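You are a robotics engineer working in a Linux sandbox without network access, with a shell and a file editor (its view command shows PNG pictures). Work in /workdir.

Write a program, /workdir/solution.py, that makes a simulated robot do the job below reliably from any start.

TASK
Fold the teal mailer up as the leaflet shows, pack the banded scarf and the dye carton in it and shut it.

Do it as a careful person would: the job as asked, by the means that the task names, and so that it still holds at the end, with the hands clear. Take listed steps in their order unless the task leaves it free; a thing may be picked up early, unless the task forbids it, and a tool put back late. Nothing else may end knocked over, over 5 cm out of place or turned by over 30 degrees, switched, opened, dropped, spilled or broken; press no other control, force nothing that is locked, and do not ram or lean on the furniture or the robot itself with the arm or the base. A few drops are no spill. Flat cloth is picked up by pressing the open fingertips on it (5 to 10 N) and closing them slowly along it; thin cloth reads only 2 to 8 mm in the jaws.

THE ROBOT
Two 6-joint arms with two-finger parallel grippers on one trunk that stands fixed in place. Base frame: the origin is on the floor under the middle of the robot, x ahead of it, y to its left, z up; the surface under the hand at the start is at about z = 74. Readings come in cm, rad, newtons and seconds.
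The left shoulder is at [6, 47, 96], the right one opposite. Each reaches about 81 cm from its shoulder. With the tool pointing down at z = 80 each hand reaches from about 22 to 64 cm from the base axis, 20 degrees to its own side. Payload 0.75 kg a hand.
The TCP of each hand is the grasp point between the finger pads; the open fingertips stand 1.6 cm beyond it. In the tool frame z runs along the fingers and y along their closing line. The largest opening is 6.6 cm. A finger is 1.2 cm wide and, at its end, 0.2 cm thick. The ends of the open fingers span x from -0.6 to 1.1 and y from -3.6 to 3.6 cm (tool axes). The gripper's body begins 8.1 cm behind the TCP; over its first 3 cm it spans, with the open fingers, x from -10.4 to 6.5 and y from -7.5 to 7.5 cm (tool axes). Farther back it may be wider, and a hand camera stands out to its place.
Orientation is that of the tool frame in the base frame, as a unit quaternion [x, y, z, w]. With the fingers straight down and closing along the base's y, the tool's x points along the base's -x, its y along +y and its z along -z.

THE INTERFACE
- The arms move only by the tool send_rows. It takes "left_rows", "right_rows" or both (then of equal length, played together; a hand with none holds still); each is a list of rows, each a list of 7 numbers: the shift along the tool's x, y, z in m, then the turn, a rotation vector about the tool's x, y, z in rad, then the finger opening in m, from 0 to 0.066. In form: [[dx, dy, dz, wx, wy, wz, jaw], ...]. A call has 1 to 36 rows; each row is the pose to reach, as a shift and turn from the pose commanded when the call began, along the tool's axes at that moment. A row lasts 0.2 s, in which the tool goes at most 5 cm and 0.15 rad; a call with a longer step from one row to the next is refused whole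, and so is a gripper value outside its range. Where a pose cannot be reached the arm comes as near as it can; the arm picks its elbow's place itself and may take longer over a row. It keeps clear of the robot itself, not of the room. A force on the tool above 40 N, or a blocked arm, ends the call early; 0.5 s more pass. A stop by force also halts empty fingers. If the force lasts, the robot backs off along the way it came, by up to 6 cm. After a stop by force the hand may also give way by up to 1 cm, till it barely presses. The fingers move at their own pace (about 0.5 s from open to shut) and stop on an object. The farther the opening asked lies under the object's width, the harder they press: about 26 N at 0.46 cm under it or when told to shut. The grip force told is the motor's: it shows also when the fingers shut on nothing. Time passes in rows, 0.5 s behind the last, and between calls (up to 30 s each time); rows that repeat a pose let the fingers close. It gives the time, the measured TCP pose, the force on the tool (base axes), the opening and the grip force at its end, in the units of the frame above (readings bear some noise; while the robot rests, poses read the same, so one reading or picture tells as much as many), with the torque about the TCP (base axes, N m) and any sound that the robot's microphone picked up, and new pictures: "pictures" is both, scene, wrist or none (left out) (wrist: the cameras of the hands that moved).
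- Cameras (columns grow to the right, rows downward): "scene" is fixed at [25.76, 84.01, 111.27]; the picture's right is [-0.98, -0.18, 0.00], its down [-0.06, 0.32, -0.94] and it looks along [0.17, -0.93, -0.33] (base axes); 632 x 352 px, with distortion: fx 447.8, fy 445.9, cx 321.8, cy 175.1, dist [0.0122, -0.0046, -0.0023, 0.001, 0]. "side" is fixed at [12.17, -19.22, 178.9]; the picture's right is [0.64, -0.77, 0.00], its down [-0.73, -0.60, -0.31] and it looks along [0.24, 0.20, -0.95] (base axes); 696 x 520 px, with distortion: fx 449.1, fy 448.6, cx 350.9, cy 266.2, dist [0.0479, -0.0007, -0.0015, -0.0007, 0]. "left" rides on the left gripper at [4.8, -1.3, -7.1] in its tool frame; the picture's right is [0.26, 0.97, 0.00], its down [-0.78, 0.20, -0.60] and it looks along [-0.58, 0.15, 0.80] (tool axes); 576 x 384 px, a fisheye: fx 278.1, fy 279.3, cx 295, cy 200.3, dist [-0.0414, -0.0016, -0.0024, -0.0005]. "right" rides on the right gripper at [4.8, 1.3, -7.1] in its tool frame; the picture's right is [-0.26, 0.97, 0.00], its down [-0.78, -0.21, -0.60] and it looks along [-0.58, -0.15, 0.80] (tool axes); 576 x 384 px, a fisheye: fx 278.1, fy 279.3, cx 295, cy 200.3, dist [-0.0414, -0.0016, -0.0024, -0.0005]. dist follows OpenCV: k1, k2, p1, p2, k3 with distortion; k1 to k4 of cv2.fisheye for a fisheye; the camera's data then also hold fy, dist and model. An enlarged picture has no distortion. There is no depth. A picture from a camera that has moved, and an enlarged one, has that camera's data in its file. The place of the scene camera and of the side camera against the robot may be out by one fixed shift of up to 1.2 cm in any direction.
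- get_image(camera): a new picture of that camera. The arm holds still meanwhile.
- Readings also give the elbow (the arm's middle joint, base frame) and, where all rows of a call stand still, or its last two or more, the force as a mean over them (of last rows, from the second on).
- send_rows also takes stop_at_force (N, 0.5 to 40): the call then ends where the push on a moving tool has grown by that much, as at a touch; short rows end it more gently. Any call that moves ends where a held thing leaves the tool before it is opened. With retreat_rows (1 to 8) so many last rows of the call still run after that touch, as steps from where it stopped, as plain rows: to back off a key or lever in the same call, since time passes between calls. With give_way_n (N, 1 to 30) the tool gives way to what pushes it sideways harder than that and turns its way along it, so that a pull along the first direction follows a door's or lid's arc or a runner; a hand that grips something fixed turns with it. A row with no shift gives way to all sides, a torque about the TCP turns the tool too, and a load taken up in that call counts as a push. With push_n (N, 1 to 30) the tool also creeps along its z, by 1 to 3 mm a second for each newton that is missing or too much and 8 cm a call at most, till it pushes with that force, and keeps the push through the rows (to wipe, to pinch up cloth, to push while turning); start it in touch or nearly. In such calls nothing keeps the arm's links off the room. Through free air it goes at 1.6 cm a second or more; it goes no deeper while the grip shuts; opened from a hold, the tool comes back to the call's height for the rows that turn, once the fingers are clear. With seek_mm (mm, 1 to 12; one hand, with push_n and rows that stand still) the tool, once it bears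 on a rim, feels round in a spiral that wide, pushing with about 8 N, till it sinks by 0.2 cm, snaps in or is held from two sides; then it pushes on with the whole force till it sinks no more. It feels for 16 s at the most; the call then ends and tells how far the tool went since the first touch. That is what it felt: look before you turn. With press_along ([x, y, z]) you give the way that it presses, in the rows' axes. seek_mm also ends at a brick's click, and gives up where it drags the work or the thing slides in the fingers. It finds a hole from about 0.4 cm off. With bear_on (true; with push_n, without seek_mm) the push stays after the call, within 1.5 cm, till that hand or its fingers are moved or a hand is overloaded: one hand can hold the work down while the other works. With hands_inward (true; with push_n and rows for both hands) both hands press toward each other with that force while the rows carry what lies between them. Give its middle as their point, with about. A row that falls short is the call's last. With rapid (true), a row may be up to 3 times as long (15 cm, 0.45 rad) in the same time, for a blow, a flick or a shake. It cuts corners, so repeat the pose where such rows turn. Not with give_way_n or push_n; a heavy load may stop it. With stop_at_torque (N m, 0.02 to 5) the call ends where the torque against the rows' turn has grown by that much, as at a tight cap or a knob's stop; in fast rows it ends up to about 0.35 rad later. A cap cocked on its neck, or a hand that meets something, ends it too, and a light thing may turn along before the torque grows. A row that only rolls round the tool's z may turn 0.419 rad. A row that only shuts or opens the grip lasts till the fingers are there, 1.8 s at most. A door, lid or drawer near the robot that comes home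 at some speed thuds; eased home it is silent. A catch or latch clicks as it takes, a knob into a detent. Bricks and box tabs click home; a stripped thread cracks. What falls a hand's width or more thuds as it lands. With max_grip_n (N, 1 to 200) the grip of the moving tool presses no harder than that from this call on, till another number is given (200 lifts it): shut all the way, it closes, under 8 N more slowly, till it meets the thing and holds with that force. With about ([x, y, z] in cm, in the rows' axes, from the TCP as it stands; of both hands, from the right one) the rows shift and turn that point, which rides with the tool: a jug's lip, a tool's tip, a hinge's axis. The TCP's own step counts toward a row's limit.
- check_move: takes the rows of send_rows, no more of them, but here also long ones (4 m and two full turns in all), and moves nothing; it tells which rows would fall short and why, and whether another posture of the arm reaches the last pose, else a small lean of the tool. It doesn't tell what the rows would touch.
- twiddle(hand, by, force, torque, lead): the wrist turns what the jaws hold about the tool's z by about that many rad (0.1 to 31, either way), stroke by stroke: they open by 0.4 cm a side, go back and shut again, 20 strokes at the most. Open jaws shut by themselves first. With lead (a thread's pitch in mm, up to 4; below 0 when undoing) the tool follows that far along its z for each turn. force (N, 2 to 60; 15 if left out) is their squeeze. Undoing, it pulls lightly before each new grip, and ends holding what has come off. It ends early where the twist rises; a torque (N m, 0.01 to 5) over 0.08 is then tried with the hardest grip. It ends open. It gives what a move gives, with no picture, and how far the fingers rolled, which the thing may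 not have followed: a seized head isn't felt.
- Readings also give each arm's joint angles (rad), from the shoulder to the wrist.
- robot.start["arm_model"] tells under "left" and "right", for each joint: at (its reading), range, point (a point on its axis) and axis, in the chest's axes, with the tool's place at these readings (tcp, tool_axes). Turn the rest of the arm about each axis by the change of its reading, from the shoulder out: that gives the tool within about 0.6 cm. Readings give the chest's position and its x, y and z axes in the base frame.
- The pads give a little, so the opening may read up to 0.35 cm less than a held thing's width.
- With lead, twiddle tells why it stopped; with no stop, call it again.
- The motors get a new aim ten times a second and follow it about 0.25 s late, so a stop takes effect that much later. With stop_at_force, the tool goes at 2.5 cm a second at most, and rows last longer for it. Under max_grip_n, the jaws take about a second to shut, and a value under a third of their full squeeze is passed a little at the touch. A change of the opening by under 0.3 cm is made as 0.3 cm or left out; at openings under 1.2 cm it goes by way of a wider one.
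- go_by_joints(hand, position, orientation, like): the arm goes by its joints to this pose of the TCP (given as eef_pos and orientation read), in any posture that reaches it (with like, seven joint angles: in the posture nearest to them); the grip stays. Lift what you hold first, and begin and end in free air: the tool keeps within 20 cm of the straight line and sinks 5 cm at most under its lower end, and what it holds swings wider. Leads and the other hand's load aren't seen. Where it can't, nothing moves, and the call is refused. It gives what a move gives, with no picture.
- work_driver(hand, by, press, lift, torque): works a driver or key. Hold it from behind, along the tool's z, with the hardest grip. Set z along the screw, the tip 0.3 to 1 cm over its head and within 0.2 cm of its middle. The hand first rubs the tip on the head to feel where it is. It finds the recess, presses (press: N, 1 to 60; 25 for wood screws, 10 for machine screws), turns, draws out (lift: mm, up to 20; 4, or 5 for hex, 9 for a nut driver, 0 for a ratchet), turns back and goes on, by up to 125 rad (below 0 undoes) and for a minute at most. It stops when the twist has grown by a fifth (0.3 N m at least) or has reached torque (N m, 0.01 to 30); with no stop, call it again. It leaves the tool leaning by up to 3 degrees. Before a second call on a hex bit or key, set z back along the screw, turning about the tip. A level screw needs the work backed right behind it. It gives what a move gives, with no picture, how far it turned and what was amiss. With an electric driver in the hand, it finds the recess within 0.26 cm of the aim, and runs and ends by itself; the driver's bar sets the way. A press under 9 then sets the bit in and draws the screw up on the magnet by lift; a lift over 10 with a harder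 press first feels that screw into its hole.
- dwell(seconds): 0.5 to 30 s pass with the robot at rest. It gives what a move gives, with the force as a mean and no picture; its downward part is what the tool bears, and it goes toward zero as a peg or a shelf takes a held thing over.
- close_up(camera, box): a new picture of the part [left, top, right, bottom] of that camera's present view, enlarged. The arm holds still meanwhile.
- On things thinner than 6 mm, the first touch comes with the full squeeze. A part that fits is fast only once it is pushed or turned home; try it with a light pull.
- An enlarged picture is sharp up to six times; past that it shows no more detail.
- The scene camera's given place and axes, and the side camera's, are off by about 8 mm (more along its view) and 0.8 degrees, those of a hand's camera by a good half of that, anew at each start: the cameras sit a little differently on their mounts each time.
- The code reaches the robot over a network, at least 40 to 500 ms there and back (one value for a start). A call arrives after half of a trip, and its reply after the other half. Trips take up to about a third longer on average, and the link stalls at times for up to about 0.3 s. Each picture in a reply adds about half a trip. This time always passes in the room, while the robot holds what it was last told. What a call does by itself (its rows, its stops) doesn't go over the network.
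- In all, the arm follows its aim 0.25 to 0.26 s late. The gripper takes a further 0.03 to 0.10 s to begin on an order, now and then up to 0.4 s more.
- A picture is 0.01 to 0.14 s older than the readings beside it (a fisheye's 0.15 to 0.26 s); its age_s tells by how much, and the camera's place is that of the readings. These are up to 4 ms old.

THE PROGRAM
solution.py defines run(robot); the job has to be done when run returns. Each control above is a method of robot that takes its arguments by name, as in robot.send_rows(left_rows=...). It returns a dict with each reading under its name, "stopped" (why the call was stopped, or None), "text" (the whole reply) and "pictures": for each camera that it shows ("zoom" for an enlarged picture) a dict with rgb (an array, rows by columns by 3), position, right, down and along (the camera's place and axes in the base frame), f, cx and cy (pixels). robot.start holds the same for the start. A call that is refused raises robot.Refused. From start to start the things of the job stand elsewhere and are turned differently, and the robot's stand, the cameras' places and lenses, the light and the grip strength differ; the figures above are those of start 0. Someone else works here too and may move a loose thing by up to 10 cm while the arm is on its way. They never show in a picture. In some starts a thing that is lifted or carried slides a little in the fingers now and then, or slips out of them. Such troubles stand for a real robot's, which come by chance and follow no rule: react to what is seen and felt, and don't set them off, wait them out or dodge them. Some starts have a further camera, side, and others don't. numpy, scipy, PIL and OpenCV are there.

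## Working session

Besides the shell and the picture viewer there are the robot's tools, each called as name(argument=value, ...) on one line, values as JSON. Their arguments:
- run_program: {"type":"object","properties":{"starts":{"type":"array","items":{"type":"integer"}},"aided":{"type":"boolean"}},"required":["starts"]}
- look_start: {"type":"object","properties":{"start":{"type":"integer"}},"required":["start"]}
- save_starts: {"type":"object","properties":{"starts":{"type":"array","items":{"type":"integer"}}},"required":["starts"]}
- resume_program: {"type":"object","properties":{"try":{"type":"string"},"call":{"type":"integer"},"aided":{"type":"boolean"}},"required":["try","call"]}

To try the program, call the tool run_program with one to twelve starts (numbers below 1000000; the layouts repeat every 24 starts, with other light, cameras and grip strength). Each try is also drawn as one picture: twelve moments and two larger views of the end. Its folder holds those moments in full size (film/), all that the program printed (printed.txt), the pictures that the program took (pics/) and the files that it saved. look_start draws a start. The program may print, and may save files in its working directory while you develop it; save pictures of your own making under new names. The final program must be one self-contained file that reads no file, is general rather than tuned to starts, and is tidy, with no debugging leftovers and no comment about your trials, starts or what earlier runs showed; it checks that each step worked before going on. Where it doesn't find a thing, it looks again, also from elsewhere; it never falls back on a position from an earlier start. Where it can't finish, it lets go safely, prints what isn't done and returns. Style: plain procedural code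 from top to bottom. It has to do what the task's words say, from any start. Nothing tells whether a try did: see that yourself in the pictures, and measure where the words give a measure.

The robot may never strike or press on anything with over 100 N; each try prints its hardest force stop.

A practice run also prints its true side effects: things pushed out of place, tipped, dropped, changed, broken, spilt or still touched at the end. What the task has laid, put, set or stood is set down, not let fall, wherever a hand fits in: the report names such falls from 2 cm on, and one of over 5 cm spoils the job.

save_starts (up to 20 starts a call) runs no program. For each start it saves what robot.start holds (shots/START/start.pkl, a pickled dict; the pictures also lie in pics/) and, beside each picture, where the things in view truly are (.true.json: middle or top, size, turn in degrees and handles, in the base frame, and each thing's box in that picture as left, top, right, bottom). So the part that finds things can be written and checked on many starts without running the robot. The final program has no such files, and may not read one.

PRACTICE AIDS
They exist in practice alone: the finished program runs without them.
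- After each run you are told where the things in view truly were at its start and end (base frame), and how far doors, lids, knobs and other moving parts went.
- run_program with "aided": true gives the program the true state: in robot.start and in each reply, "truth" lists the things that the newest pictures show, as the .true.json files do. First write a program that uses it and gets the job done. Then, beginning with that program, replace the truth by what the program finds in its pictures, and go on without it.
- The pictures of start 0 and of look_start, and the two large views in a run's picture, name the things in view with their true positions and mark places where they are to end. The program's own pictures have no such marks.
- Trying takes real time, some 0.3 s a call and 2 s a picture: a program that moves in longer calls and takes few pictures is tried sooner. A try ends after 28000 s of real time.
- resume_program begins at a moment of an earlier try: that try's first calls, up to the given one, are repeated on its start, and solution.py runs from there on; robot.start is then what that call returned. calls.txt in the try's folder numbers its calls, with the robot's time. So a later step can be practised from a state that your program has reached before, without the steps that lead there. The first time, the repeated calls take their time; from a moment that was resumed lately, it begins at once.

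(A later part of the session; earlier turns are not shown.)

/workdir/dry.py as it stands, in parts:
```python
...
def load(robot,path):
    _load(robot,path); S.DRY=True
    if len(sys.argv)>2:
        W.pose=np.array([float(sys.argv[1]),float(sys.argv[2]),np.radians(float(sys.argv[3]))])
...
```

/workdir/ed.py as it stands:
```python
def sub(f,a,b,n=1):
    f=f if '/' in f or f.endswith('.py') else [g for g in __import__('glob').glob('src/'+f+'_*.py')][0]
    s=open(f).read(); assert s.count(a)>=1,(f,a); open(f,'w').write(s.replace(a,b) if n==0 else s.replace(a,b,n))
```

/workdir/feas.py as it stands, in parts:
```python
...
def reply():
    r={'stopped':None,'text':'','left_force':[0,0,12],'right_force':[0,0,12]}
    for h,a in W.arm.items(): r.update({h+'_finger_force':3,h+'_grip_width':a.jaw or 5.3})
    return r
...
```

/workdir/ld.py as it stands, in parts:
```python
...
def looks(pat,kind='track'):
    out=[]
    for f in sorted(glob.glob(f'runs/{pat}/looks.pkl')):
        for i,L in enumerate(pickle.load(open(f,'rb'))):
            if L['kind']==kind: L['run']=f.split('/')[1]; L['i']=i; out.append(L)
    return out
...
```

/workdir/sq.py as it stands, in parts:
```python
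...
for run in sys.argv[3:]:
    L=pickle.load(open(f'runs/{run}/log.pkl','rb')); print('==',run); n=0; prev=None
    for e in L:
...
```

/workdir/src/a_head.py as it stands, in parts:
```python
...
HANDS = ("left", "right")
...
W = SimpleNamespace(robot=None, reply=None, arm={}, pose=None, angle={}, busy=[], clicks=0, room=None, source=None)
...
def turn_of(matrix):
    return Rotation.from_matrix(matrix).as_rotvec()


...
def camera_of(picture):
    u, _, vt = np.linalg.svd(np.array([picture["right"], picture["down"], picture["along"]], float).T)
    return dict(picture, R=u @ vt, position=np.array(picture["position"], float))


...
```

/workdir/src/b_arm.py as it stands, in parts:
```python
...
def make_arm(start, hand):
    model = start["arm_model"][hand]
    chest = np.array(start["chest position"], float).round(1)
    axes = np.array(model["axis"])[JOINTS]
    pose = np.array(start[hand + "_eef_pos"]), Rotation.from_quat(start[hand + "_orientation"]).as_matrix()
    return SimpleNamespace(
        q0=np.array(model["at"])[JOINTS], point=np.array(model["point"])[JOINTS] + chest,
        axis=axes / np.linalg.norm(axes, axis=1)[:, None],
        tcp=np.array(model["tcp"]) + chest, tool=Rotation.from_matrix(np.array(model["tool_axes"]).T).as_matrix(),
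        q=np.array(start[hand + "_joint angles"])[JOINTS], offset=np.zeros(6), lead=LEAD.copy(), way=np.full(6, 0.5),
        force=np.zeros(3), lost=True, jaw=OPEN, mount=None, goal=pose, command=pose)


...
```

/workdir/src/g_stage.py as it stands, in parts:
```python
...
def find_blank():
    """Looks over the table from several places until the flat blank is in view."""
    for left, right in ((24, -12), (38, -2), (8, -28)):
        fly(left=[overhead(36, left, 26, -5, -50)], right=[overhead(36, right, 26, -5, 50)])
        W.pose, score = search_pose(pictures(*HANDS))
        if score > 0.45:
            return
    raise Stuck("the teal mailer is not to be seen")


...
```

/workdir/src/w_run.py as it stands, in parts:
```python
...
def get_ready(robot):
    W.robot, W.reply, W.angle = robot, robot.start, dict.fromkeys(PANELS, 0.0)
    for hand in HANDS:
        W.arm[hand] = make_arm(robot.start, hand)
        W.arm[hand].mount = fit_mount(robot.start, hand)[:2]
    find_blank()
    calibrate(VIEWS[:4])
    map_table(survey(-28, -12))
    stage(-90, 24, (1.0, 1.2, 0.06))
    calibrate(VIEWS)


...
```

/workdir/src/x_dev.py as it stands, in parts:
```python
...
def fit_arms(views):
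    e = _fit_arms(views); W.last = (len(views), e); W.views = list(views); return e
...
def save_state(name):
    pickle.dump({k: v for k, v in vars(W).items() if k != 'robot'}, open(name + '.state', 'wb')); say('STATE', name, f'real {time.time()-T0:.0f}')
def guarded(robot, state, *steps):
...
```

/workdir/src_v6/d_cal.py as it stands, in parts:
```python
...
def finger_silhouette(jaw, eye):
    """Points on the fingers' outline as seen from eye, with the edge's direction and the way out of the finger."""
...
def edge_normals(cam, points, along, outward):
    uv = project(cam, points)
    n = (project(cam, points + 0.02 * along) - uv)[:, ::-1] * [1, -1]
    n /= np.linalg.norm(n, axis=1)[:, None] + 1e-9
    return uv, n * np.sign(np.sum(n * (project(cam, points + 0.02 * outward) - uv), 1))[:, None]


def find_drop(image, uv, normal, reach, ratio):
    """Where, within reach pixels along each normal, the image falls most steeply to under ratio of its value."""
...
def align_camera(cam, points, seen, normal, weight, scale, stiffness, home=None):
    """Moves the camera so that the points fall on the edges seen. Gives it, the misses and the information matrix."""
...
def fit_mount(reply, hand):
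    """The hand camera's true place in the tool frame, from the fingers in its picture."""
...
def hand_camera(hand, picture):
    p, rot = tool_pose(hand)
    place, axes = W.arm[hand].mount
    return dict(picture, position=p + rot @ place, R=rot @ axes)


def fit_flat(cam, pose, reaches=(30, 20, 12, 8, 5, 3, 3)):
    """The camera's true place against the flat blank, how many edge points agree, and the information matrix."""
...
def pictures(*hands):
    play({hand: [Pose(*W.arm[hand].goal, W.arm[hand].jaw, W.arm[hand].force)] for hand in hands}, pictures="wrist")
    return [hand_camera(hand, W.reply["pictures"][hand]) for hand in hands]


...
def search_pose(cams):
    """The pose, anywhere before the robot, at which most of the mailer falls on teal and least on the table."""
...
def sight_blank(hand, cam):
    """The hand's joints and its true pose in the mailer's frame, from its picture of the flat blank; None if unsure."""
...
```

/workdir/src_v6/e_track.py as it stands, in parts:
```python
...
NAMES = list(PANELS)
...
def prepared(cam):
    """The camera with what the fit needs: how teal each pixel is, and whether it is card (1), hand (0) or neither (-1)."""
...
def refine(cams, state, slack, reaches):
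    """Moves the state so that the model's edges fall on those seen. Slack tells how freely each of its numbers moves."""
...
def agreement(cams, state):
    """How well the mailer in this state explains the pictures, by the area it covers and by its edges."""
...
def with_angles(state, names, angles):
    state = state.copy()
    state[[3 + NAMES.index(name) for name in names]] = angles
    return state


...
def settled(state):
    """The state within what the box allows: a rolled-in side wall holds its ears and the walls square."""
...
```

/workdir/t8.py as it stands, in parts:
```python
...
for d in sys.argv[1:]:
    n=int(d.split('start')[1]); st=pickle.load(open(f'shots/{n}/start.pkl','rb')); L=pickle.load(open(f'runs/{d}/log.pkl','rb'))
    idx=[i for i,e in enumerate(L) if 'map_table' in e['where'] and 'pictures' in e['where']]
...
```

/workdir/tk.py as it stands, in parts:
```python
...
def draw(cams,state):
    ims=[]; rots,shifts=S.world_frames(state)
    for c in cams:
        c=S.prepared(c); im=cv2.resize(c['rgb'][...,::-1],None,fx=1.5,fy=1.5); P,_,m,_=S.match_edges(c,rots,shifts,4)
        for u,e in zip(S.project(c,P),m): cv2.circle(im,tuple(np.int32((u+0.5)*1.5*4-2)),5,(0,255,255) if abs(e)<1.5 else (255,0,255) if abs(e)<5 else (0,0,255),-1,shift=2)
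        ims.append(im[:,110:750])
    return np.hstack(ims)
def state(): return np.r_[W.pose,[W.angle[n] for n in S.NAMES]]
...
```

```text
truly, parts that move: teal mailer front wall turns from 90 (shut) to 0 (open) degrees: 0 at the start, -0.1 to 145.2 on the way, 89.4 at the end; teal mailer right front ear turns from 90 (shut) to 0 (open) degrees: -0 at the start, -19.7 to 163.4 on the way, 89.5 at the end; teal mailer right outer wall turns from 90 (shut) to 0 (open) degrees: -0 at the start, -0.2 to 90.5 on the way, 89.6 at the end; teal mailer left front ear turns from 90 (shut) to 0 (open) degrees: -0 at the start, -20.1 to 166.9 on the way, 90 at the end; teal mailer right wall top turns from 90 (shut) to 0 (open) degrees: 0 at the start, -0.6 to 99.1 on the way, 92.3 at the end; teal mailer back wall turns from 90 (shut) to 0 (open) degrees: -0 at the start, -0 to 145 on the way, 89.4 at the end; teal mailer left outer wall turns from 90 (shut) to 0 (open) degrees: -0 at the start, -0.1 to 90.6 on the way, 89.6 at the end; teal mailer right inner wall turns from 90 (shut) to 0 (open) degrees: 0 at the start, 0 to 106.7 on the way, 87.1 at the end
ERR 1333.5 Can't pickle <class '<run_path>.Pose'>: import of module '<run_path>' failed

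start 47: the program ran to its end; ended at 1181 s after 444 calls; force stops 0; side effects: none; picture: runs/077_start47/film.png
truly, at the start (base frame, cm): teal mailer middle [37.4, 9.9, 74.1], turned -23.0 degrees; banded scarf middle [33.1, -24.2, 75.8], turned 83.0 degrees; teal mailer inside top [37.5, 10.2, 74.3], turned -23.0 degrees; dye carton middle [42.9, -26.2, 75.8], turned 74.0 degrees; teal mailer front wall middle [34.0, 1.8, 74.1], turned to 0.0 degrees (shut 90.0, open 0.0); teal mailer left front ear middle [23.5, 6.3, 74.1], turned to -0.0 degrees (shut 90.0, open 0.0); teal mailer left outer wall middle [25.9, 14.7, 74.1], turned to -0.0 degrees (shut 90.0, open 0.0); teal mailer back wall middle [40.8, 18.0, 74.1], turned to -0.0 degrees (shut 90.0, open 0.0); teal mailer right front ear middle [44.7, -2.5, 74.1], turned to -0.0 degrees (shut 90.0, open 0.0); teal mailer right outer wall middle [48.9, 5.1, 74.1], turned to -0.0 degrees (shut 90.0, open 0.0); teal mailer left wall top middle [22.6, 16.0, 74.1], turned to -0.0 degrees (shut 90.0, open 0.0); teal mailer left back ear middle [30.1, 22.3, 74.1], turned to 0.0 degrees (shut 90.0, open 0.0); teal mailer right back ear middle [51.3, 13.5, 74.1], turned to 0.0 degrees (shut 90.0, open 0.0); teal mailer right wall top middle [52.2, 3.7, 74.1], turned to 0.0 degrees (shut 90.0, open 0.0); teal mailer left inner wall middle [19.5, 17.3, 74.1], turned to -0.0 degrees (shut 90.0, open 0.0); goods board middle [38.0, -25.2, 74.4], turned 79.0 degrees
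truly, at the end (base frame, cm): teal mailer middle [36.2, 5.8, 74.2], turned -88.0 degrees; banded scarf middle [35.8, 5.7, 75.2], turned 92.0 degrees; teal mailer inside top [36.6, 5.8, 74.3], turned -88.0 degrees; dye carton middle [35.4, 5.5, 77.1], turned -86.0 degrees; teal mailer right lid wing middle [43.0, -4.5, 85.9], turned to 0.1 degrees (shut 90.0, open 0.0); teal mailer left lid wing middle [42.3, 16.5, 85.9], turned to -0.7 degrees (shut 90.0, open 0.0); teal mailer right wall top middle [36.5, -3.3, 80.5], turned to 89.2 degrees (shut 90.0, open 0.0); teal mailer left wall top middle [35.9, 14.8, 80.4], turned to 94.9 degrees (shut 90.0, open 0.0); teal mailer right outer wall middle [36.5, -3.6, 77.3], turned to 89.6 degrees (shut 90.0, open 0.0); teal mailer right inner wall middle [36.5, -2.9, 77.4], turned to 90.1 degrees (shut 90.0, open 0.0); teal mailer left outer wall middle [35.9, 15.1, 77.3], turned to 89.6 degrees (shut 90.0, open 0.0); teal mailer right front ear middle [33.3, -3.4, 77.2], turned to 89.5 degrees (shut 90.0, open 0.0); teal mailer left front ear middle [32.7, 14.7, 77.2], turned to 89.7 degrees (shut 90.0, open 0.0); teal mailer right back ear middle [39.7, -3.1, 77.2], turned to 89.5 degrees (shut 90.0, open 0.0); teal mailer left inner wall middle [35.9, 14.4, 77.3], turned to 85.3 degrees (shut 90.0, open 0.0); teal mailer tuck flap middle [43.7, 6.0, 94.1], turned to 0.1 degrees (shut 90.0, open 0.0)
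truly, parts that move: teal mailer front wall turns from 90 (shut) to 0 (open) degrees: 0 at the start, -0.1 to 142.9 on the way, 89.4 at the end; teal mailer left front ear turns from 90 (shut) to 0 (open) degrees: -0 at the start, -14.8 to 165.9 on the way, 89.7 at the end; teal mailer left outer wall turns from 90 (shut) to 0 (open) degrees: -0 at the start, -0.1 to 90.4 on the way, 89.6 at the end; teal mailer back wall turns from 90 (shut) to 0 (open) degrees: -0 at the start, -0 to 99.1 on the way, 89.4 at the end; teal mailer right front ear turns from 90 (shut) to 0 (open) degrees: -0 at the start, -13.5 to 165.5 on the way, 89.5 at the end; teal mailer right outer wall turns from 90 (shut) to 0 (open) degrees: -0 at the start, -0.1 to 91.1 on the way, 89.6 at the end; teal mailer left wall top turns from 90 (shut) to 0 (open) degrees: -0 at the start, -0.7 to 99.2 on the way, 94.9 at the end; teal mailer left back ear turns from 90 (shut) to 0 (open) degrees: 0 at the start, -36.4 to 167 on the way, 89.6 at the end
ERR 1180.9 Can't pickle <class '<run_path>.Pose'>: import of module '<run_path>' failed
```

```bash
cd /workdir; sed -i "s/pickle.dump({k: v for k, v in vars(W).items() if k != 'robot'}/pickle.dump({k: (None if k == 'source' else v) for k, v in vars(W).items() if k != 'robot'}/" src/x_dev.py; cat runs/077_start43/log.txt | cut -c1-200; echo; tail -n +24 runs/077_start38/log.txt | cut -c1-200; grep -h "BLOCKED\|TEXT" runs/077_start4[06]/log.txt | cut -c1-250
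```

```text
[72] ERR Stuck the hands cannot be placed against the mailer ['guarded:1711', 'get_ready:1580', 'calibrate:1696', 'calibrate:1239']

[534] fold_ears (36.9,8.8,-86) front=78 lfe=100
[548] fold_ears/fold_ear/look_while_held (37.2,8.8,-86) 
[582] fold_ears (37.0,8.7,-86) rbe=101
[596] fold_ears/fold_ear/look_while_held (37.2,8.7,-86) 
[630] fold_ears (37.1,8.6,-86) rfe=100
[644] fold_ears/straighten_walls/look_while_held (37.2,8.7,-87) 
[679] fold_ears (37.1,8.6,-86) front=87 back=91
[679] STATE fold_ears real 1067
[695] fold_sides/lift_side/look_while_held (37.2,8.6,-87) 
[744] fold_sides (37.2,8.4,-86) ro=34 rt=5 ri=21
[744] slide (37.2,8.4,-86) > (36.5,6.0,-90) goal (36.5,6.0,-90)
[773] fold_sides/stage (36.6,7.3,-89) ro=29
[789] fold_sides/latch_side/look_while_held (36.7,7.2,-89) front=91
[808]   TEXT fold_sides/latch_side/roll_side stopped in row 9 (right hand): the held thing left the tool; the commanded pose is now the measured one
[822]   TEXT fold_sides/latch_side/squeeze_side heard: click, click
[850] fold_sides (36.7,7.1,-89) ro=50 rt=56 ri=59
[866] fold_sides/latch_side/look_while_held (36.8,7.2,-89) 
[913] fold_sides (36.8,7.0,-89) ro=52 rt=56 ri=59
[929] fold_sides/latch_side/look_while_held (36.9,7.0,-89) 
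[976] fold_sides (36.9,6.6,-89) ro=51 rt=57 ri=60
[992] fold_sides/latch_side/look_while_held (36.8,7.0,-89) 
[1040] fold_sides (36.8,6.8,-88) ro=52 rt=57 ri=60
[1040] ERR Stuck the right outer panel does not stay folded ['guarded:1712', 'fold_sides:1604', 'fold:1559']
[282] BLOCKED the finger slips off the left front ear ['lift_wall:1570', 'loosen_ear:897', 'lift_edge:887']
[963]   TEXT fold_sides/latch_side/squeeze_side heard: click, click
[964]   TEXT fold_sides/latch_side/squeeze_side stopped in row 2 (right hand): the force on the tool passed its limit at 40 N (the readings are from after the stop); the commanded pose is now the measured one
[964] BLOCKED stopped in row 2 (right hand): the force on the tool passed its limit at 40 N (the readings are from after the ['latch_side:1130', 'squeeze_side:1099', 'go:818', 'play:237']
[1146]   TEXT fold_sides/latch_side/squeeze_side heard: click, click
[66]   TEXT get_ready/stage/drag_blank stopped in row 8 (left hand): the force on the tool passed its limit at 40 N (the readings are from after the stop); the commanded pose is now the measured one
[66] BLOCKED stopped in row 8 (left hand): the force on the tool passed its limit at 40 N (the readings are from after the  ['drag_blank:1318', 'play:237']
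[936]   TEXT fold_sides/latch_side/squeeze_side heard: click, click
[1099]   TEXT fold_sides/latch_side/roll_side stopped in row 9 (left hand): the held thing left the tool; the commanded pose is now the measured one
[1112]   TEXT fold_sides/latch_side/squeeze_side heard: click, click
```

```bash
cd /workdir; sed -n 60,165p src/d_cal.py; ls runs/077_start43/pics
```

```text
    return cam, miss, info


def fit_mount(reply, hand):
    """The hand camera's true place in the tool frame, from the fingers in its picture."""
    home = camera_of(reply["pictures"][hand])
    rot = Rotation.from_quat(reply[hand + "_orientation"]).as_matrix()
    home.update(position=rot.T @ (home["position"] - reply[hand + "_eef_pos"]), R=rot.T @ home["R"])
    bright = cv2.GaussianBlur(home["rgb"][..., 1].astype(np.float32), (0, 0), 0.6)
    cam = home
    for reach in (30, 25, 15, 8, 4, 3, 2):
        points, along, outward = finger_silhouette(reply[hand + "_grip_width"], cam["position"])
        uv, normal = edge_normals(cam, points, along, outward)
        seen, score = find_drop(bright, uv, -normal, reach, 0.65)
        cam, miss, _ = align_camera(cam, points, seen, normal, score > 12, reach / 4,
                                    np.array([0.25, 0.25, 0.25, 1e4, 1e4, 1e4]), home)
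    return cam["position"], cam["R"], np.mean((np.abs(miss) < 0.8) & (score > 12))


def hand_camera(hand, picture):
    p, rot = tool_pose(hand)
    place, axes = W.arm[hand].mount
    return dict(picture, position=p + rot @ place, R=rot @ axes)


def fit_flat(cam, pose, reaches=(30, 20, 12, 8, 5, 3, 3)):
    """The camera's true place against the flat blank, how many edge points agree, and the information matrix."""
    rgb = cv2.GaussianBlur(cam["rgb"].astype(np.float32), (0, 0), 0.7)
    teal, bright = np.clip(rgb[..., 1] - rgb[..., 0], 0, None), rgb.max(2)
    points, outward = in_world(FLAT_POINTS, pose), FLAT_NORMALS @ mailer_axes(pose).T
    for reach in reaches:
        uv, normal = edge_normals(cam, points, np.cross(UP, outward), outward)
        seen, score = find_drop(teal, uv, normal, reach, 0.45)
        good = ((score > 10) & (seen > 3).all(1) & (seen < np.array(teal.shape[::-1]) - 4).all(1)
                & (sample(bright, seen + 7 * normal) > 60))
        cam, miss, info = align_camera(cam, points, seen, normal, good, reach / 5, np.array([5, 5, 5, 500, 500, 500.0]))
    return cam, int((good & (np.abs(miss) < 1)).sum()), info


def pictures(*hands):
    play({hand: [Pose(*W.arm[hand].goal, W.arm[hand].jaw, W.arm[hand].force)] for hand in hands}, pictures="wrist")
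    return [hand_camera(hand, W.reply["pictures"][hand]) for hand in hands]


def colours(cam):
    """Which pixels show the teal card, and which the wooden table."""
    r, g, b = cv2.split(cv2.GaussianBlur(cam["rgb"].astype(np.float32), (0, 0), 0.8))
    warmth = (r - b) / (r + b + 20) * (r > 70)
    return (g - r > 0.17 * (g + r + 10)) & (b < 1.25 * g), warmth > 0.55 * np.median(np.r_[warmth[warmth > 0.12], 0.25])


def pick(image, uv):
    """The image's nearest pixels, and 0 outside it."""
    u, v = np.rint(uv[..., 0]).astype(int), np.rint(uv[..., 1]).astype(int)
    return np.pad(image, 1)[np.clip(v + 1, 0, image.shape[0] + 1), np.clip(u + 1, 0, image.shape[1] + 1)]


def search_pose(cams):
    """The pose, anywhere before the robot, at which most of the mailer falls on teal and least on the table."""
    points = folded(SURFACE, W.angle)
    signs = [cv2.blur(np.subtract(*colours(cam), dtype=np.float32), (5, 5)) for cam in cams]

    def ranked(xs, ys, yaws, stride):
        places = np.array([(x, y, 0) for x in xs for y in ys])
        found = []
        for yaw in yaws:
            world = in_world(points[::stride], (0, 0, yaw)) + places[:, None]
            score = sum(pick(sign, project(cam, world)).mean(1) for cam, sign in zip(cams, signs))
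            found.append((score.max() / len(cams), (*places[score.argmax(), :2], yaw)))
        return sorted(found, reverse=True)
    steps = np.linspace(-1, 1, 7)
    coarse = ranked(np.arange(20, 54, 2.0), np.arange(-20, 42, 2.0), np.radians(np.arange(-270, 90, 10)), 3)
    score, pose = max(ranked(x + 2 * steps, y + 2 * steps, yaw + 0.1 * steps, 1)[0] for _, (x, y, yaw) in coarse[:5])
    return np.array(pose), score


def fit_arms(views):
    """The joints' offsets and the blank's pose that best explain where the hands were seen to be against the blank."""
    def misses(x):
        out = [3 * x[3:], 0.01 * (x[:3] - W.pose)]
        for hand, q, p, rot in views:
            p1, r1 = forward(W.arm[hand], q + x[3:].reshape(2, 6)[HANDS.index(hand)])[:2]
            out += [p1 - in_world(p, x[:3]), 10 * turn_of(r1 @ (mailer_axes(x[:3]) @ rot).T)]
        return np.concatenate(out)
    fit = least_squares(misses, np.r_[W.pose, W.arm["left"].offset, W.arm["right"].offset], loss="soft_l1", f_scale=0.3)
    W.pose = fit.x[:3]
    for arm, offset in zip(W.arm.values(), fit.x[3:].reshape(2, 6)):
        p, rot = forward(arm, inverse(arm, *arm.goal, arm.q + arm.offset)[0] - arm.offset + offset)[:2]
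        arm.goal, arm.offset = (p, rot), offset
    return np.sqrt(np.mean(fit.fun[15:] ** 2))


def sight_blank(hand, cam):
    """The hand's joints and its true pose in the mailer's frame, from its picture of the flat blank; None if unsure."""
    arm, pose = W.arm[hand], W.pose
    true, count, _ = fit_flat(cam, pose)
    if count < 250:
        found = search_pose([cam])[0]
        again, more, _ = fit_flat(cam, found)
        if more > count:
            true, count, pose = again, more, found
    rot = true["R"] @ arm.mount[1].T
    place = (true["position"] - rot @ arm.mount[0] - in_world([0, 0, 0], pose)) @ mailer_axes(pose)
    return (hand, arm.q.copy(), place, mailer_axes(pose).T @ rot) if count > 120 else None


000_left.json
000_left.png
000_right.json
000_right.png
000_scene.json
000_scene.png
000_side.json
000_side.png
004_left.json
004_left.png
004_right.json
004_right.png
007_left.json
007_left.png
007_right.json
007_right.png
010_left.json
010_left.png
010_right.json
010_right.png
012_left.json
012_left.png
012_right.json
012_right.png
015_left.json
015_left.png
015_right.json
015_right.png
017_left.json
017_left.png
017_right.json
017_right.png
020_left.json
020_left.png
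020_right.json
020_right.png
023_left.json
023_left.png
023_right.json
023_right.png
025_left.json
025_left.png
025_right.json
025_right.png
028_left.json
028_left.png
028_right.json
028_right.png
031_left.json
031_left.png
031_right.json
031_right.png
034_left.json
034_left.png
034_right.json
034_right.png
036_left.json
036_left.png
036_right.json
036_right.png
039_left.json
039_left.png
039_right.json
039_right.png
042_left.json
042_left.png
042_right.json
042_right.png
044_left.json
044_left.png
044_right.json
044_right.png
```

View /workdir/runs/077_start43/pics/007_left.png

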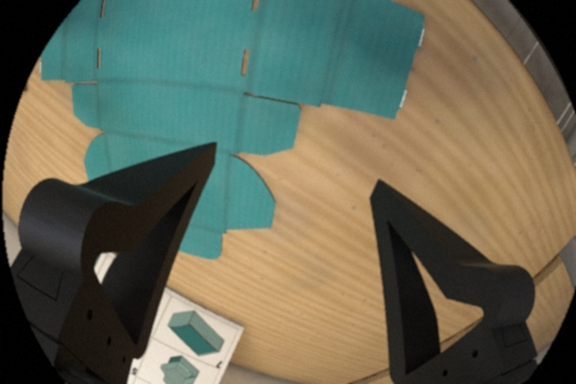

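View /workdir/runs/077_start43/pics/007_right.png

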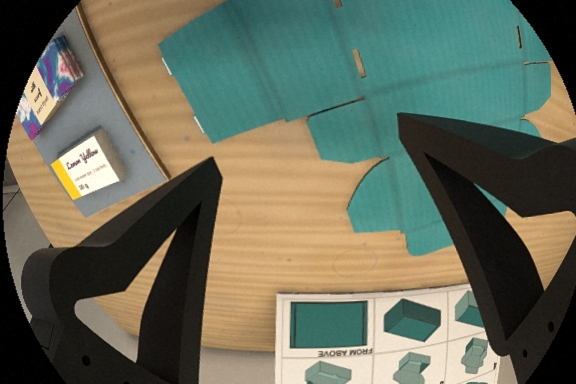

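```bash
cd /workdir; cat ld.py; cat tk.py | head -40; ls runs/077_start38/pics | tail -16
```

```text
import pickle,glob,cv2,numpy as np
def looks(pat,kind='track'):
    out=[]
    for f in sorted(glob.glob(f'runs/{pat}/looks.pkl')):
        for i,L in enumerate(pickle.load(open(f,'rb'))):
            if L['kind']==kind: L['run']=f.split('/')[1]; L['i']=i; out.append(L)
    return out
def cams(L): return [dict(c,rgb=cv2.imdecode(c['rgb'],1)) for c in L['cams']]
"""python3 tk.py pattern [chain] : tracker errors on saved looks"""
import ld,chk,sys,numpy as np,time,cv2,pickle,types,glob
S=types.ModuleType('S'); exec(compile(''.join(open(f).read() for f in sorted(glob.glob('/workdir/src/[a-w]_*.py'))),'sol','exec'),S.__dict__); W=S.W
short=lambda n:''.join(w[0] for w in n.split()) if ' ' in n else n
def draw(cams,state):
    ims=[]; rots,shifts=S.world_frames(state)
    for c in cams:
        c=S.prepared(c); im=cv2.resize(c['rgb'][...,::-1],None,fx=1.5,fy=1.5); P,_,m,_=S.match_edges(c,rots,shifts,4)
        for u,e in zip(S.project(c,P),m): cv2.circle(im,tuple(np.int32((u+0.5)*1.5*4-2)),5,(0,255,255) if abs(e)<1.5 else (255,0,255) if abs(e)<5 else (0,0,255),-1,shift=2)
        ims.append(im[:,110:750])
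    return np.hstack(ims)
def state(): return np.r_[W.pose,[W.angle[n] for n in S.NAMES]]
def one(L,prev=None):
    W.pose=L['pose'].copy(); W.angle=dict(L['angle'])
    if prev: W.angle=dict(prev[1]); W.pose=prev[0] if np.allclose(L['pose'],prev[2]) else W.pose
    S.track(ld.cams(L),L['changed']); return W.pose.copy(),dict(W.angle),L['tpose']
if __name__=='__main__':
    OWN={}; E=[]; prev=None; run=None; t0=time.time()
    for L in ld.looks(sys.argv[1]):
        if 'tpose' not in L: continue
        if L['run']!=run: prev=None; run=L['run']
        try: prev=one(L,prev if len(sys.argv)>2 else None)
        except S.Stuck as e: print(L['run'][1:],L['i'],'STUCK',e); prev=None; continue
        d=S.pose_change(W.pose,L['tpose']); d=np.r_[d[:2]@S.mailer_axes()[:2,:2],np.degrees(d[2])]; E.append((len(L['cams']),*d))
        if len(L['cams'])==1: sg=np.sign(S.in_mailer(L['cams'][0]['position'])[0]); OWN.setdefault(L['where'].split('/')[-1],[]).append(d*[sg,1,sg])
        bad={short(k):f'{W.angle[k]:.0f}/{v:.0f}' for k,v in L['tangle'].items() if abs(W.angle[k]-v)>(4 if k in('front','back') else 8)}
        if bad or abs(d[:2]).max()>0.35 or abs(d[2])>1.5: print(L['run'][1:],L['i'],f"{L['clock']:.0f}",L['where'][-22:],len(L['cams']),d.round(2),' '.join(k+'='+v for k,v in bad.items()),flush=True)
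    E=np.array(E)
    for n in (1,2): e=E[E[:,0]==n,1:]; print(n,len(e),'med',np.median(e,0).round(2),'p80',np.percentile(abs(e),80,0).round(2))
    for k,v in OWN.items(): print(k,len(v),np.mean(v,0).round(2),np.std(v,0).round(2))
    print('sec/look',round((time.time()-t0)/len(E),2))
373_left.json
373_left.png
373_right.json
373_right.png
379_right.json
379_right.png
399_left.json
399_left.png
399_right.json
399_right.png
405_right.json
405_right.png
425_left.json
425_left.png
425_right.json
425_right.png
```

save_starts(starts=[43])

```text
shots/43: start.pkl, pics/000_scene.true.json, pics/000_right.true.json, pics/000_left.true.json, pics/000_side.true.json
```

```bash
cd /workdir; cat > rc.py <<'E'
"""replay get_ready of a run offline"""
import types,pickle,numpy as np,glob,json,cv2,sys
np.set_printoptions(precision=2,suppress=True,linewidth=200)
S=types.ModuleType('S'); exec(compile(''.join(open(f).read() for f in sorted(glob.glob('/workdir/src/[a-w]_*.py'))),'sol','exec'),S.__dict__); W=S.W
run=sys.argv[1]; n=run.split('start')[1]
st=pickle.load(open(f'shots/{n}/start.pkl','rb')); W.angle=dict.fromkeys(S.PANELS,0.0)
for h in S.HANDS:
    W.arm[h]=S.make_arm(st,h); m=S.fit_mount(st,h); W.arm[h].mount=m[:2]
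    c=S.camera_of(st['pictures'][h]); rot=S.Rotation.from_quat(st[h+'_orientation']).as_matrix()
    print(h,'mount',m[0],'d',m[0]-rot.T@(c['position']-st[h+'_eef_pos']),np.degrees(S.turn_of(m[1]@(rot.T@c['R']).T)),m[2])
L=[e for e in pickle.load(open(f'runs/{run}/log.pkl','rb')) if 'pictures' in e['where']]
F=sorted(glob.glob(f'runs/{run}/pics/*_left.png'))[1:]
for e,f in list(zip(L,F))[:int(sys.argv[2])]:
    cams=[]
    for h in S.HANDS:
        W.arm[h].q=e['arms'][h]['q']; g=f.replace('left',h); c=dict(st['pictures'][h],rgb=cv2.imread(g)[...,::-1]); cams.append(S.hand_camera(h,c))
    if 'find_blank' in e['where']: W.pose,sc=S.search_pose(cams); print('find',W.pose,sc); seen=[]; continue
    if 'calibrate' not in e['where']: continue
    for h,c in zip(S.HANDS,cams):
        t,cnt,_=S.fit_flat(c,W.pose); v=S.sight_blank(h,c); seen+=[v] if v else []
        print(f[-12:-9],h,cnt,t['position']-c['position'],np.degrees(S.turn_of(t['R']@c['R'].T)),v is not None)
    if len({v[0] for v in seen})==2: print('  fit',S.fit_arms(seen),W.pose,*[np.degrees(a.offset) for a in W.arm.values()])
E
python3 rc.py 077_start43 6
```

```text
left mount [ 5.71 -1.5  -7.76] d [ 0.99 -0.26 -0.78] [-0.2   0.21  0.42] 1.0
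right mount [ 4.91  1.56 -9.13] d [ 0.11  0.25 -2.11] [-1.09  0.42  1.85] 0.4583333333333333
find [38.   12.67 -1.19] 0.73475116
007 left 371 [0.75 1.62 0.51] [-2.43  1.58  2.6 ] True
007 right 339 [ 1.68  1.29 -2.45] [-4.66 -2.68  2.58] True
  fit 0.026919839415766353 [36.97 10.83 -1.21] [-0.64 -0.44  0.11  2.96  0.41 -0.46] [ 0.22  1.71  0.79 -4.65 -0.47 -1.53]
010 left 422 [ 0.16 -0.12  0.01] [-0.26  0.19 -0.25] True
010 right 462 [-0.27  1.65 -0.05] [ 0.57 -0.63  1.14] True
  fit 0.20124801731282643 [37.65 10.26 -1.2 ] [-0.52  0.91 -1.82  3.35  0.94 -0.1 ] [-0.05  3.97 -3.67 -4.97  1.77 -2.47]
012 left 362 [ 0.13 -0.12  0.15] [0.19 0.59 0.  ] True
012 right 421 [ 0.91 -0.01  0.11] [ 1.65 -0.39  0.12] True
  fit 0.1911519824309295 [37.43 10.91 -1.2 ] [-1.06  0.19 -0.81  3.04  0.69 -0.75] [ 0.27  5.49 -6.75 -5.1   3.03 -1.61]
015 left 415 [-0.08 -0.12 -0.05] [-0.2   0.48 -0.35] True
015 right 399 [-1.74  1.08  0.12] [ 0.81 -0.24 -0.73] True
  fit 0.2833103571233318 [37.68 10.41 -1.19] [-0.53  0.87 -1.8   3.18  1.13  0.12] [ 0.1   5.07 -6.05 -4.76  2.91 -2.32]
find [38.67 10.67 -1.16] 0.7815385
```

View /workdir/runs/077_start43/pics/000_right.png

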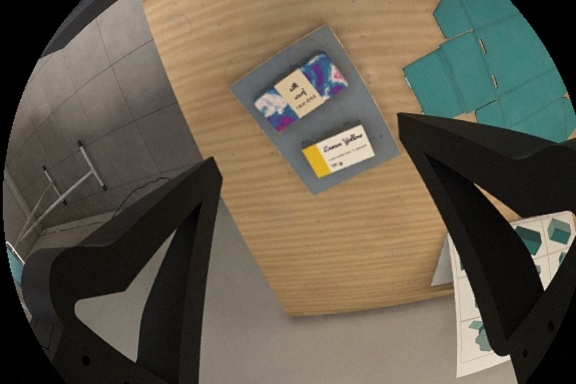

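```bash
cd /workdir; ls shots | tr '\n' ' '; cat > mt.py <<'E'
import types,pickle,numpy as np,glob,json,cv2,sys
np.set_printoptions(precision=2,suppress=True,linewidth=200)
S=types.ModuleType('S'); exec(compile(''.join(open(f).read() for f in sorted(glob.glob('/workdir/src/[a-w]_*.py'))),'sol','exec'),S.__dict__); W=S.W
D=[]
for n in sorted(map(int,[f.split('/')[1] for f in glob.glob('shots/*/start.pkl')])):
    st=pickle.load(open(f'shots/{n}/start.pkl','rb'))
    for h in S.HANDS:
        m=S.fit_mount(st,h); c=S.camera_of(st['pictures'][h]); rot=S.Rotation.from_quat(st[h+'_orientation']).as_matrix()
        d=np.r_[m[0]-rot.T@(c['position']-st[h+'_eef_pos']),np.degrees(S.turn_of(m[1]@(rot.T@c['R']).T)),m[2]]; D.append(d)
        if m[2]<0.9 or abs(d[:3]).max()>0.9: print(n,h,d)
D=np.array(D); print(len(D),np.median(D,0),D[D[:,6]>0.9].std(0))
E
python3 mt.py
```

```text
0 1 10 11 12 13 14 15 16 17 18 19 2 20 21 22 23 3 4 43 5 6 7 8 9 1 right [-0.2   0.38  0.37  0.19  0.01 -0.28  0.56]
8 right [-1.01 -0.02  0.52  0.2  -0.1  -0.19  0.99]
14 right [-0.18  0.12 -0.29  0.7   0.2  -1.01  0.74]
18 right [ 0.8  -0.1  -0.97  0.1   0.03 -0.5   0.82]
20 left [ 0.02 -0.01 -1.22  0.1   0.03 -0.02  1.  ]
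23 right [ 1.38  0.23 -1.23 -0.24 -0.15  0.19  1.  ]
43 left [ 0.99 -0.26 -0.78 -0.2   0.21  0.42  1.  ]
43 right [ 0.11  0.25 -2.11 -1.09  0.42  1.85  0.46]
50 [ 0.01 -0.02 -0.01  0.02 -0.01 -0.02  1.  ] [0.43 0.25 0.46 0.21 0.2  0.26 0.  ]
```

```bash
cd /workdir; python3 - <<'E'
from ed import sub
s=open('src/d_cal.py').read()
a=s.index('def fit_mount'); b=s.index('def hand_camera')
s=s[:a]+'''def fit_mount(hand):
    """Finds the hand camera's true place in the tool frame from the fingers in its picture; the best fit so far is kept."""
    arm, home = W.arm[hand], camera_of(W.reply["pictures"][hand])
    rot = Rotation.from_quat(W.reply[hand + "_orientation"]).as_matrix()
    home.update(position=rot.T @ (home["position"] - W.reply[hand + "_eef_pos"]), R=rot.T @ home["R"])
    bright = cv2.GaussianBlur(home["rgb"][..., 1].astype(np.float32), (0, 0), 0.6)
    for guess in np.vstack([np.zeros(3), np.diag([0.8, 0.5, 0.8]), -np.diag([0.8, 0.5, 0.8])]):
        cam = dict(home, position=home["position"] + guess)
        for reach in (30, 25, 15, 8, 4, 3, 2):
            points, along, outward = finger_silhouette(W.reply[hand + "_grip_width"], cam["position"])
            uv, normal = edge_normals(cam, points, along, outward)
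            seen, score = find_drop(bright, uv, -normal, reach, 0.65)
            cam, miss, _ = align_camera(cam, points, seen, normal, score > 12, reach / 4,
                                        np.array([0.25, 0.25, 0.25, 1e4, 1e4, 1e4]), home)
        agreeing = np.mean((score > 12) / (1 + miss ** 2))
        if agreeing > arm.mount[2]:
            arm.mount = cam["position"], cam["R"], agreeing


'''+s[b:]
s=s.replace('place, axes = W.arm[hand].mount\n','place, axes, _ = W.arm[hand].mount\n')
open('src/d_cal.py','w').write(s)
sub('b','mount=None','mount=(None, None, -1)')
sub('w','''        W.arm[hand].mount = fit_mount(robot.start, hand)[:2]
''','''        fit_mount(hand)
''')
sub('g','''        W.pose, score = search_pose(pictures(*HANDS))
        if score > 0.45:''','''        W.pose, score = search_pose(pictures(*HANDS))
        for hand in HANDS:
            fit_mount(hand)
        if score > 0.45:''')
E
cat > mt.py <<'E'
import types,pickle,numpy as np,glob,json,cv2,sys,time
np.set_printoptions(precision=2,suppress=True,linewidth=200)
S=types.ModuleType('S'); exec(compile(''.join(open(f).read() for f in sorted(glob.glob('/workdir/src/[a-w]_*.py'))),'sol','exec'),S.__dict__); W=S.W
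for d in sorted(glob.glob('runs/07[37]_*')):
    L=[e for e in pickle.load(open(d+'/log.pkl','rb')) if 'pictures' in e['where']]
    F=sorted(glob.glob(d+'/pics/*_left.png'))[1:]; o=d[5:]
    for h in S.HANDS:
        R=[]
        for e,f in list(zip(L,F))[:2]:
            g=f.replace('left',h); j=json.load(open(g[:-3]+'json')); 
            W.reply=dict(e['reply'],pictures={h:dict(j,rgb=cv2.imread(g)[...,::-1],f=j.get('f',j.get('fx')))}); W.arm[h]=types.SimpleNamespace(mount=(None,None,-1)); t=time.time(); S.fit_mount(h); R.append(W.arm[h].mount)
        o+=f' | {R[0][0]} {R[0][2]:.2f} {R[1][2]:.2f} d {np.abs(R[0][0]-R[1][0]).max():.2f} {np.degrees(np.linalg.norm(S.turn_of(R[0][1]@R[1][1].T))):.2f}'
    print(o)
print(time.time()-t)
E
cat runs/077_start43/pics/004_left.json | head -c 600; echo; python3 mt.py
```

```text
{"position": [32.73, 25.99, 108.9], "right": [0.5756, 0.8174, 0.0228], "down": [0.6867, -0.4983, 0.5292], "along": [0.444, -0.289, -0.8481], "f": 278.1, "cx": 295.0, "cy": 200.3, "fy": 279.3, "dist": [-0.0414, -0.0016, -0.0024, -0.0005], "model": "fisheye", "age_s": 0.238}
073_start24 | [ 4.83 -1.24 -7.17] 0.97 0.97 d 0.01 0.06 | [ 4.5   0.82 -6.09] 0.97 0.97 d 0.00 0.02
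073_start25 | [ 4.51 -1.67 -7.4 ] 0.98 0.97 d 0.01 0.02 | [ 5.15  1.66 -8.04] 0.95 0.96 d 0.02 0.14
073_start26 | [ 5.15 -1.64 -7.67] 0.97 0.97 d 0.01 0.05 | [ 4.8   0.84 -6.9 ] 0.98 0.97 d 0.00 0.03Traceback (most recent call last):
  File "/workdir/mt.py", line 12, in <module>
    o+=f' | {R[0][0]} {R[0][2]:.2f} {R[1][2]:.2f} d {np.abs(R[0][0]-R[1][0]).max():.2f} {np.degrees(np.linalg.norm(S.turn_of(R[0][1]@R[1][1].T))):.2f}'
             ~^^^
IndexError: list index out of range
```

```bash
cd /workdir; sed -i "s/^    F=sorted(glob.glob(d+'\/pics\/\*_left.png'))\[1:\]; o=d\[5:\]/&\n    if len(L)<2: continue/" mt.py; python3 mt.py; python3 - <<'E'
import ld,pickle,cv2,numpy as np
L=[l for l in ld.looks('077_start38') if 840<l['clock']<860][0]
c=ld.cams(L); cv2.imwrite('pics/a.png',np.hstack([x['rgb'][...,::-1] for x in c]))
print(L['where'],L['clock'],L['changed'],{k:round(v) for k,v in L['angle'].items()})
E
```

```text
073_start24 | [ 4.83 -1.24 -7.17] 0.97 0.97 d 0.01 0.06 | [ 4.5   0.82 -6.09] 0.97 0.97 d 0.00 0.02
073_start25 | [ 4.51 -1.67 -7.4 ] 0.98 0.97 d 0.01 0.02 | [ 5.15  1.66 -8.04] 0.95 0.96 d 0.02 0.14
073_start26 | [ 5.15 -1.64 -7.67] 0.97 0.97 d 0.01 0.05 | [ 4.8   0.84 -6.9 ] 0.98 0.97 d 0.00 0.03
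073_start28 | [ 4.4  -1.23 -7.03] 0.97 0.97 d 0.00 0.03 | [ 5.17  1.63 -6.94] 0.98 0.98 d 0.01 0.04
073_start30 | [ 5.36 -0.83 -7.29] 0.98 0.98 d 0.01 0.07 | [ 4.97  0.88 -7.59] 0.99 0.99 d 0.01 0.05
073_start31 | [ 4.44 -1.26 -7.1 ] 0.99 0.98 d 0.01 0.06 | [ 5.15  1.56 -7.36] 0.97 0.98 d 0.01 0.08
073_start33 | [ 4.87 -1.28 -7.54] 0.98 0.98 d 0.02 0.12 | [ 4.82  1.64 -7.2 ] 0.98 0.98 d 0.01 0.05
073_start34 | [ 4.81 -1.09 -6.27] 0.97 0.97 d 0.00 0.02 | [ 4.62  1.54 -6.42] 0.97 0.97 d 0.01 0.11
073_start35 | [ 4.51 -2.11 -6.8 ] 0.97 0.98 d 0.00 0.03 | [ 4.47  1.37 -6.71] 0.96 0.95 d 0.00 0.01
077_start36 | [ 4.5  -0.62 -5.99] 0.97 0.98 d 0.01 0.07 | [ 4.39  1.21 -6.99] 0.97 0.97 d 0.00 0.01
077_start37 | [ 4.98 -0.75 -7.01] 0.98 0.98 d 0.00 0.05 | [ 4.55  1.44 -7.43] 0.97 0.98 d 0.00 0.01
077_start38 | [ 4.85 -1.44 -6.94] 0.98 0.97 d 0.00 0.02 | [ 5.17  1.91 -7.42] 0.98 0.98 d 0.00 0.04
077_start39 | [ 4.52 -1.36 -6.29] 0.98 0.98 d 0.00 0.01 | [ 4.6   1.33 -7.71] 0.98 0.99 d 0.01 0.05
077_start40 | [ 4.97 -1.11 -7.26] 0.97 0.97 d 0.00 0.02 | [ 5.34  1.06 -7.8 ] 0.96 0.96 d 0.01 0.04
077_start41 | [ 5.09 -1.73 -7.59] 0.98 0.98 d 0.00 0.02 | [ 5.03  0.69 -6.92] 0.99 0.99 d 0.02 0.11
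077_start42 | [ 5.21 -1.17 -7.87] 0.95 0.97 d 0.02 0.12 | [ 4.9   1.27 -6.22] 0.98 0.97 d 0.01 0.06
077_start43 | [ 5.7  -1.5  -7.77] 0.95 0.95 d 0.00 0.02 | [ 4.34  0.69 -7.02] 0.98 0.97 d 0.00 0.01
077_start44 | [ 4.57 -0.94 -6.49] 0.97 0.98 d 0.00 0.02 | [ 5.17  1.29 -7.08] 0.97 0.96 d 0.00 0.03
077_start45 | [ 4.64 -1.17 -6.26] 0.97 0.98 d 0.01 0.08 | [ 5.19  1.15 -6.35] 0.98 0.98 d 0.00 0.01
077_start46 | [ 4.7  -1.47 -7.27] 0.98 0.99 d 0.01 0.06 | [ 4.3   1.13 -6.84] 0.97 0.97 d 0.01 0.06
077_start47 | [ 5.67 -1.12 -7.83] 0.97 0.97 d 0.01 0.04 | [ 4.78  1.12 -7.65] 0.98 0.98 d 0.01 0.07
0.22171306610107422
fold_sides 849.6 ['right outer', 'right top', 'right inner'] {'base': 0, 'front': 91, 'back': 88, 'lid': 0, 'tuck': 0, 'left outer': -1, 'left top': 1, 'left inner': 1, 'left front ear': 100, 'left back ear': 100, 'left wing': -3, 'right outer': 27, 'right top': 4, 'right inner': 21, 'right front ear': 97, 'right back ear': 100, 'right wing': 0}
```

View /workdir/pics/a.png

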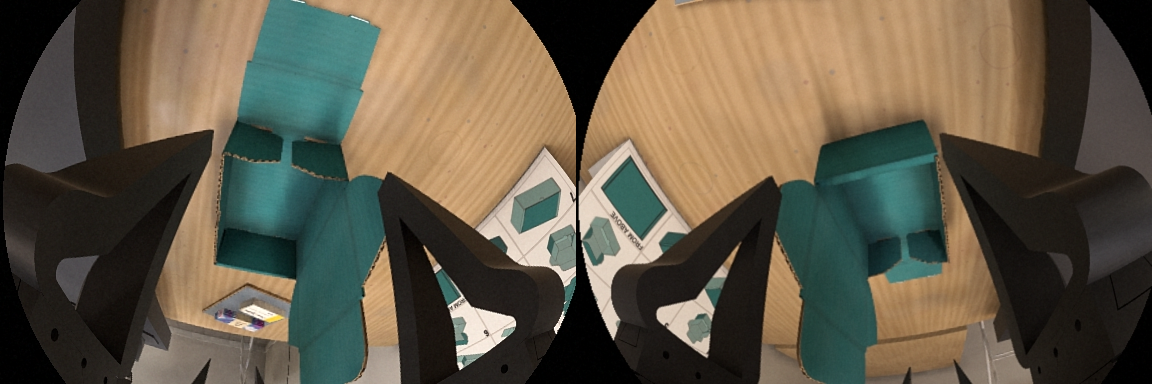

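```bash
cd /workdir; cat > t9.py <<'E'
import tk,ld,numpy as np,cv2,sys
S=tk.S; W=S.W
for L in ld.looks(sys.argv[1]):
    if not (L['changed'] and L['changed'][0].endswith('outer') and len(L['cams'])==2): continue
    if L['angle'][L['changed'][0]]<10: continue
    W.pose=L['pose'].copy(); W.angle=dict(L['angle']); cams=[S.prepared(c) for c in ld.cams(L)]; o=[];sts=[]
    for sh in ((90,90,90),(52,55,58),(52,39,71),(35,4,21)):
        s=S.settled(S.with_angles(tk.state(),L['changed'],sh)); slack=np.r_[3,3,0.2,np.full(len(S.NAMES),3)]
        a0=S.agreement(cams,s)
        s=S.settled(S.refine(cams,s,S.with_angles(slack,L['changed'],10),(10,6,4,3))); sts.append(s)
        o.append(f"{a0:.0f}>{S.agreement(cams,s):.0f} {[round(s[3+S.NAMES.index(n)]) for n in L['changed']]}")
    print(L['run'][-2:],round(L['clock']),L['changed'][0][0],' | '.join(o))
    if L['run'].endswith('38') and L['clock']<860: cv2.imwrite('pics/a.png',np.vstack([tk.draw(ld.cams(L),s) for s in sts[:2]]))
E
python3 t9.py '07[57]_*'
```

```text
25 804 r 2238>2395 [90, 90, 90] | 2746>3220 [52, 53, 56] | 2756>3222 [50, 40, 72] | 2411>2978 [46, 6, 22]
25 852 r 2104>3097 [80, 86, 90] | 2927>3199 [53, 47, 54] | 2929>3211 [51, 34, 69] | 2613>2883 [37, 4, 21]
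25 899 r 2089>3086 [79, 86, 90] | 2841>3182 [54, 47, 53] | 2846>3193 [52, 34, 68] | 2516>2884 [38, 4, 21]
25 946 r 2038>3090 [80, 85, 90] | 2737>3208 [53, 48, 53] | 2739>3214 [51, 35, 68] | 2422>2913 [38, 4, 21]
36 762 r 2698>2895 [90, 90, 90] | 2555>2710 [52, 55, 58] | 2528>2809 [64, 35, 67] | 2236>2423 [35, 5, 22]
36 921 l 2219>2309 [90, 90, 90] | 2025>2124 [52, 57, 60] | 2013>2104 [52, 38, 70] | 1711>1776 [33, 4, 21]
37 682 r 2761>2801 [90, 90, 90] | 2600>2744 [52, 55, 58] | 2571>2842 [63, 37, 69] | 2311>2409 [32, 4, 21]
37 844 l 2078>2233 [90, 90, 90] | 1908>2049 [53, 56, 59] | 1891>2014 [53, 40, 71] | 1600>1774 [33, 4, 21]
38 850 r 2720>2768 [90, 90, 90] | 2785>2825 [52, 54, 57] | 2771>2807 [53, 38, 70] | 2498>2498 [32, 4, 21]
38 913 r 2538>2780 [90, 90, 90] | 2737>2823 [53, 55, 58] | 2719>2790 [52, 37, 69] | 2445>2480 [32, 4, 21]
38 976 r 2487>2747 [90, 90, 90] | 2643>2769 [52, 57, 60] | 2627>2770 [52, 42, 74] | 2331>2464 [33, 4, 21]
38 1040 r 2425>2738 [90, 90, 90] | 2586>2751 [52, 57, 59] | 2571>2757 [53, 41, 73] | 2288>2449 [34, 4, 21]
39 819 r 2621>2793 [90, 90, 90] | 2667>2834 [52, 52, 55] | 2647>2944 [63, 36, 68] | 2373>2520 [33, 4, 21]
39 998 l 2329>2356 [90, 90, 90] | 2114>2139 [52, 54, 57] | 2104>2130 [52, 39, 71] | 1820>1874 [35, 4, 21]
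40 987 r 2664>2759 [90, 90, 90] | 2410>2587 [51, 53, 56] | 2399>2576 [52, 38, 70] | 2146>2306 [33, 4, 21]
40 1177 l 2138>2188 [90, 90, 90] | 1951>2022 [52, 56, 59] | 1936>2023 [53, 41, 73] | 1665>1687 [32, 4, 21]
41 843 r 2629>2634 [90, 90, 90] | 2520>2717 [53, 55, 58] | 2502>2725 [55, 40, 71] | 2221>2362 [32, 3, 21]
41 1004 l 2225>2255 [90, 90, 90] | 2037>2113 [53, 56, 58] | 2026>2113 [54, 41, 73] | 1739>1794 [33, 4, 21]
42 700 r 2419>2597 [90, 90, 90] | 2278>2681 [52, 55, 58] | 2265>2683 [53, 40, 72] | 1964>2360 [33, 4, 21]
42 859 l 2190>2239 [90, 90, 90] | 1989>2008 [53, 51, 54] | 1978>1984 [51, 36, 68] | 1699>1763 [32, 4, 21]
44 718 r 2835>2797 [90, 90, 90] | 2676>2801 [53, 55, 58] | 2667>2773 [52, 37, 69] | 2384>2508 [34, 4, 21]
44 876 l 2267>2298 [90, 90, 90] | 2073>2161 [52, 55, 58] | 2048>2218 [63, 37, 69] | 1778>1807 [33, 4, 21]
45 837 r 2692>2743 [90, 90, 90] | 2612>2812 [62, 52, 55] | 2602>2799 [62, 35, 67] | 2319>2365 [30, 3, 21]
45 977 l 2145>2225 [90, 90, 90] | 1958>2100 [52, 56, 59] | 1943>2102 [52, 41, 73] | 1663>1746 [32, 4, 21]
46 963 r 2721>2929 [90, 90, 90] | 2436>2718 [52, 58, 61] | 2417>2822 [64, 40, 72] | 2133>2366 [31, 4, 21]
46 1143 l 2255>2390 [90, 90, 90] | 2053>2242 [53, 56, 59] | 2025>2324 [63, 38, 70] | 1747>1892 [32, 4, 21]
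47 839 r 2451>2486 [90, 90, 90] | 2203>2609 [55, 54, 57] | 2177>2676 [65, 36, 68] | 1924>2267 [33, 4, 21]
47 1002 l 2110>2110 [90, 90, 90] | 1946>1990 [52, 55, 58] | 1933>1984 [52, 40, 72] | 1692>1673 [32, 4, 21]
```

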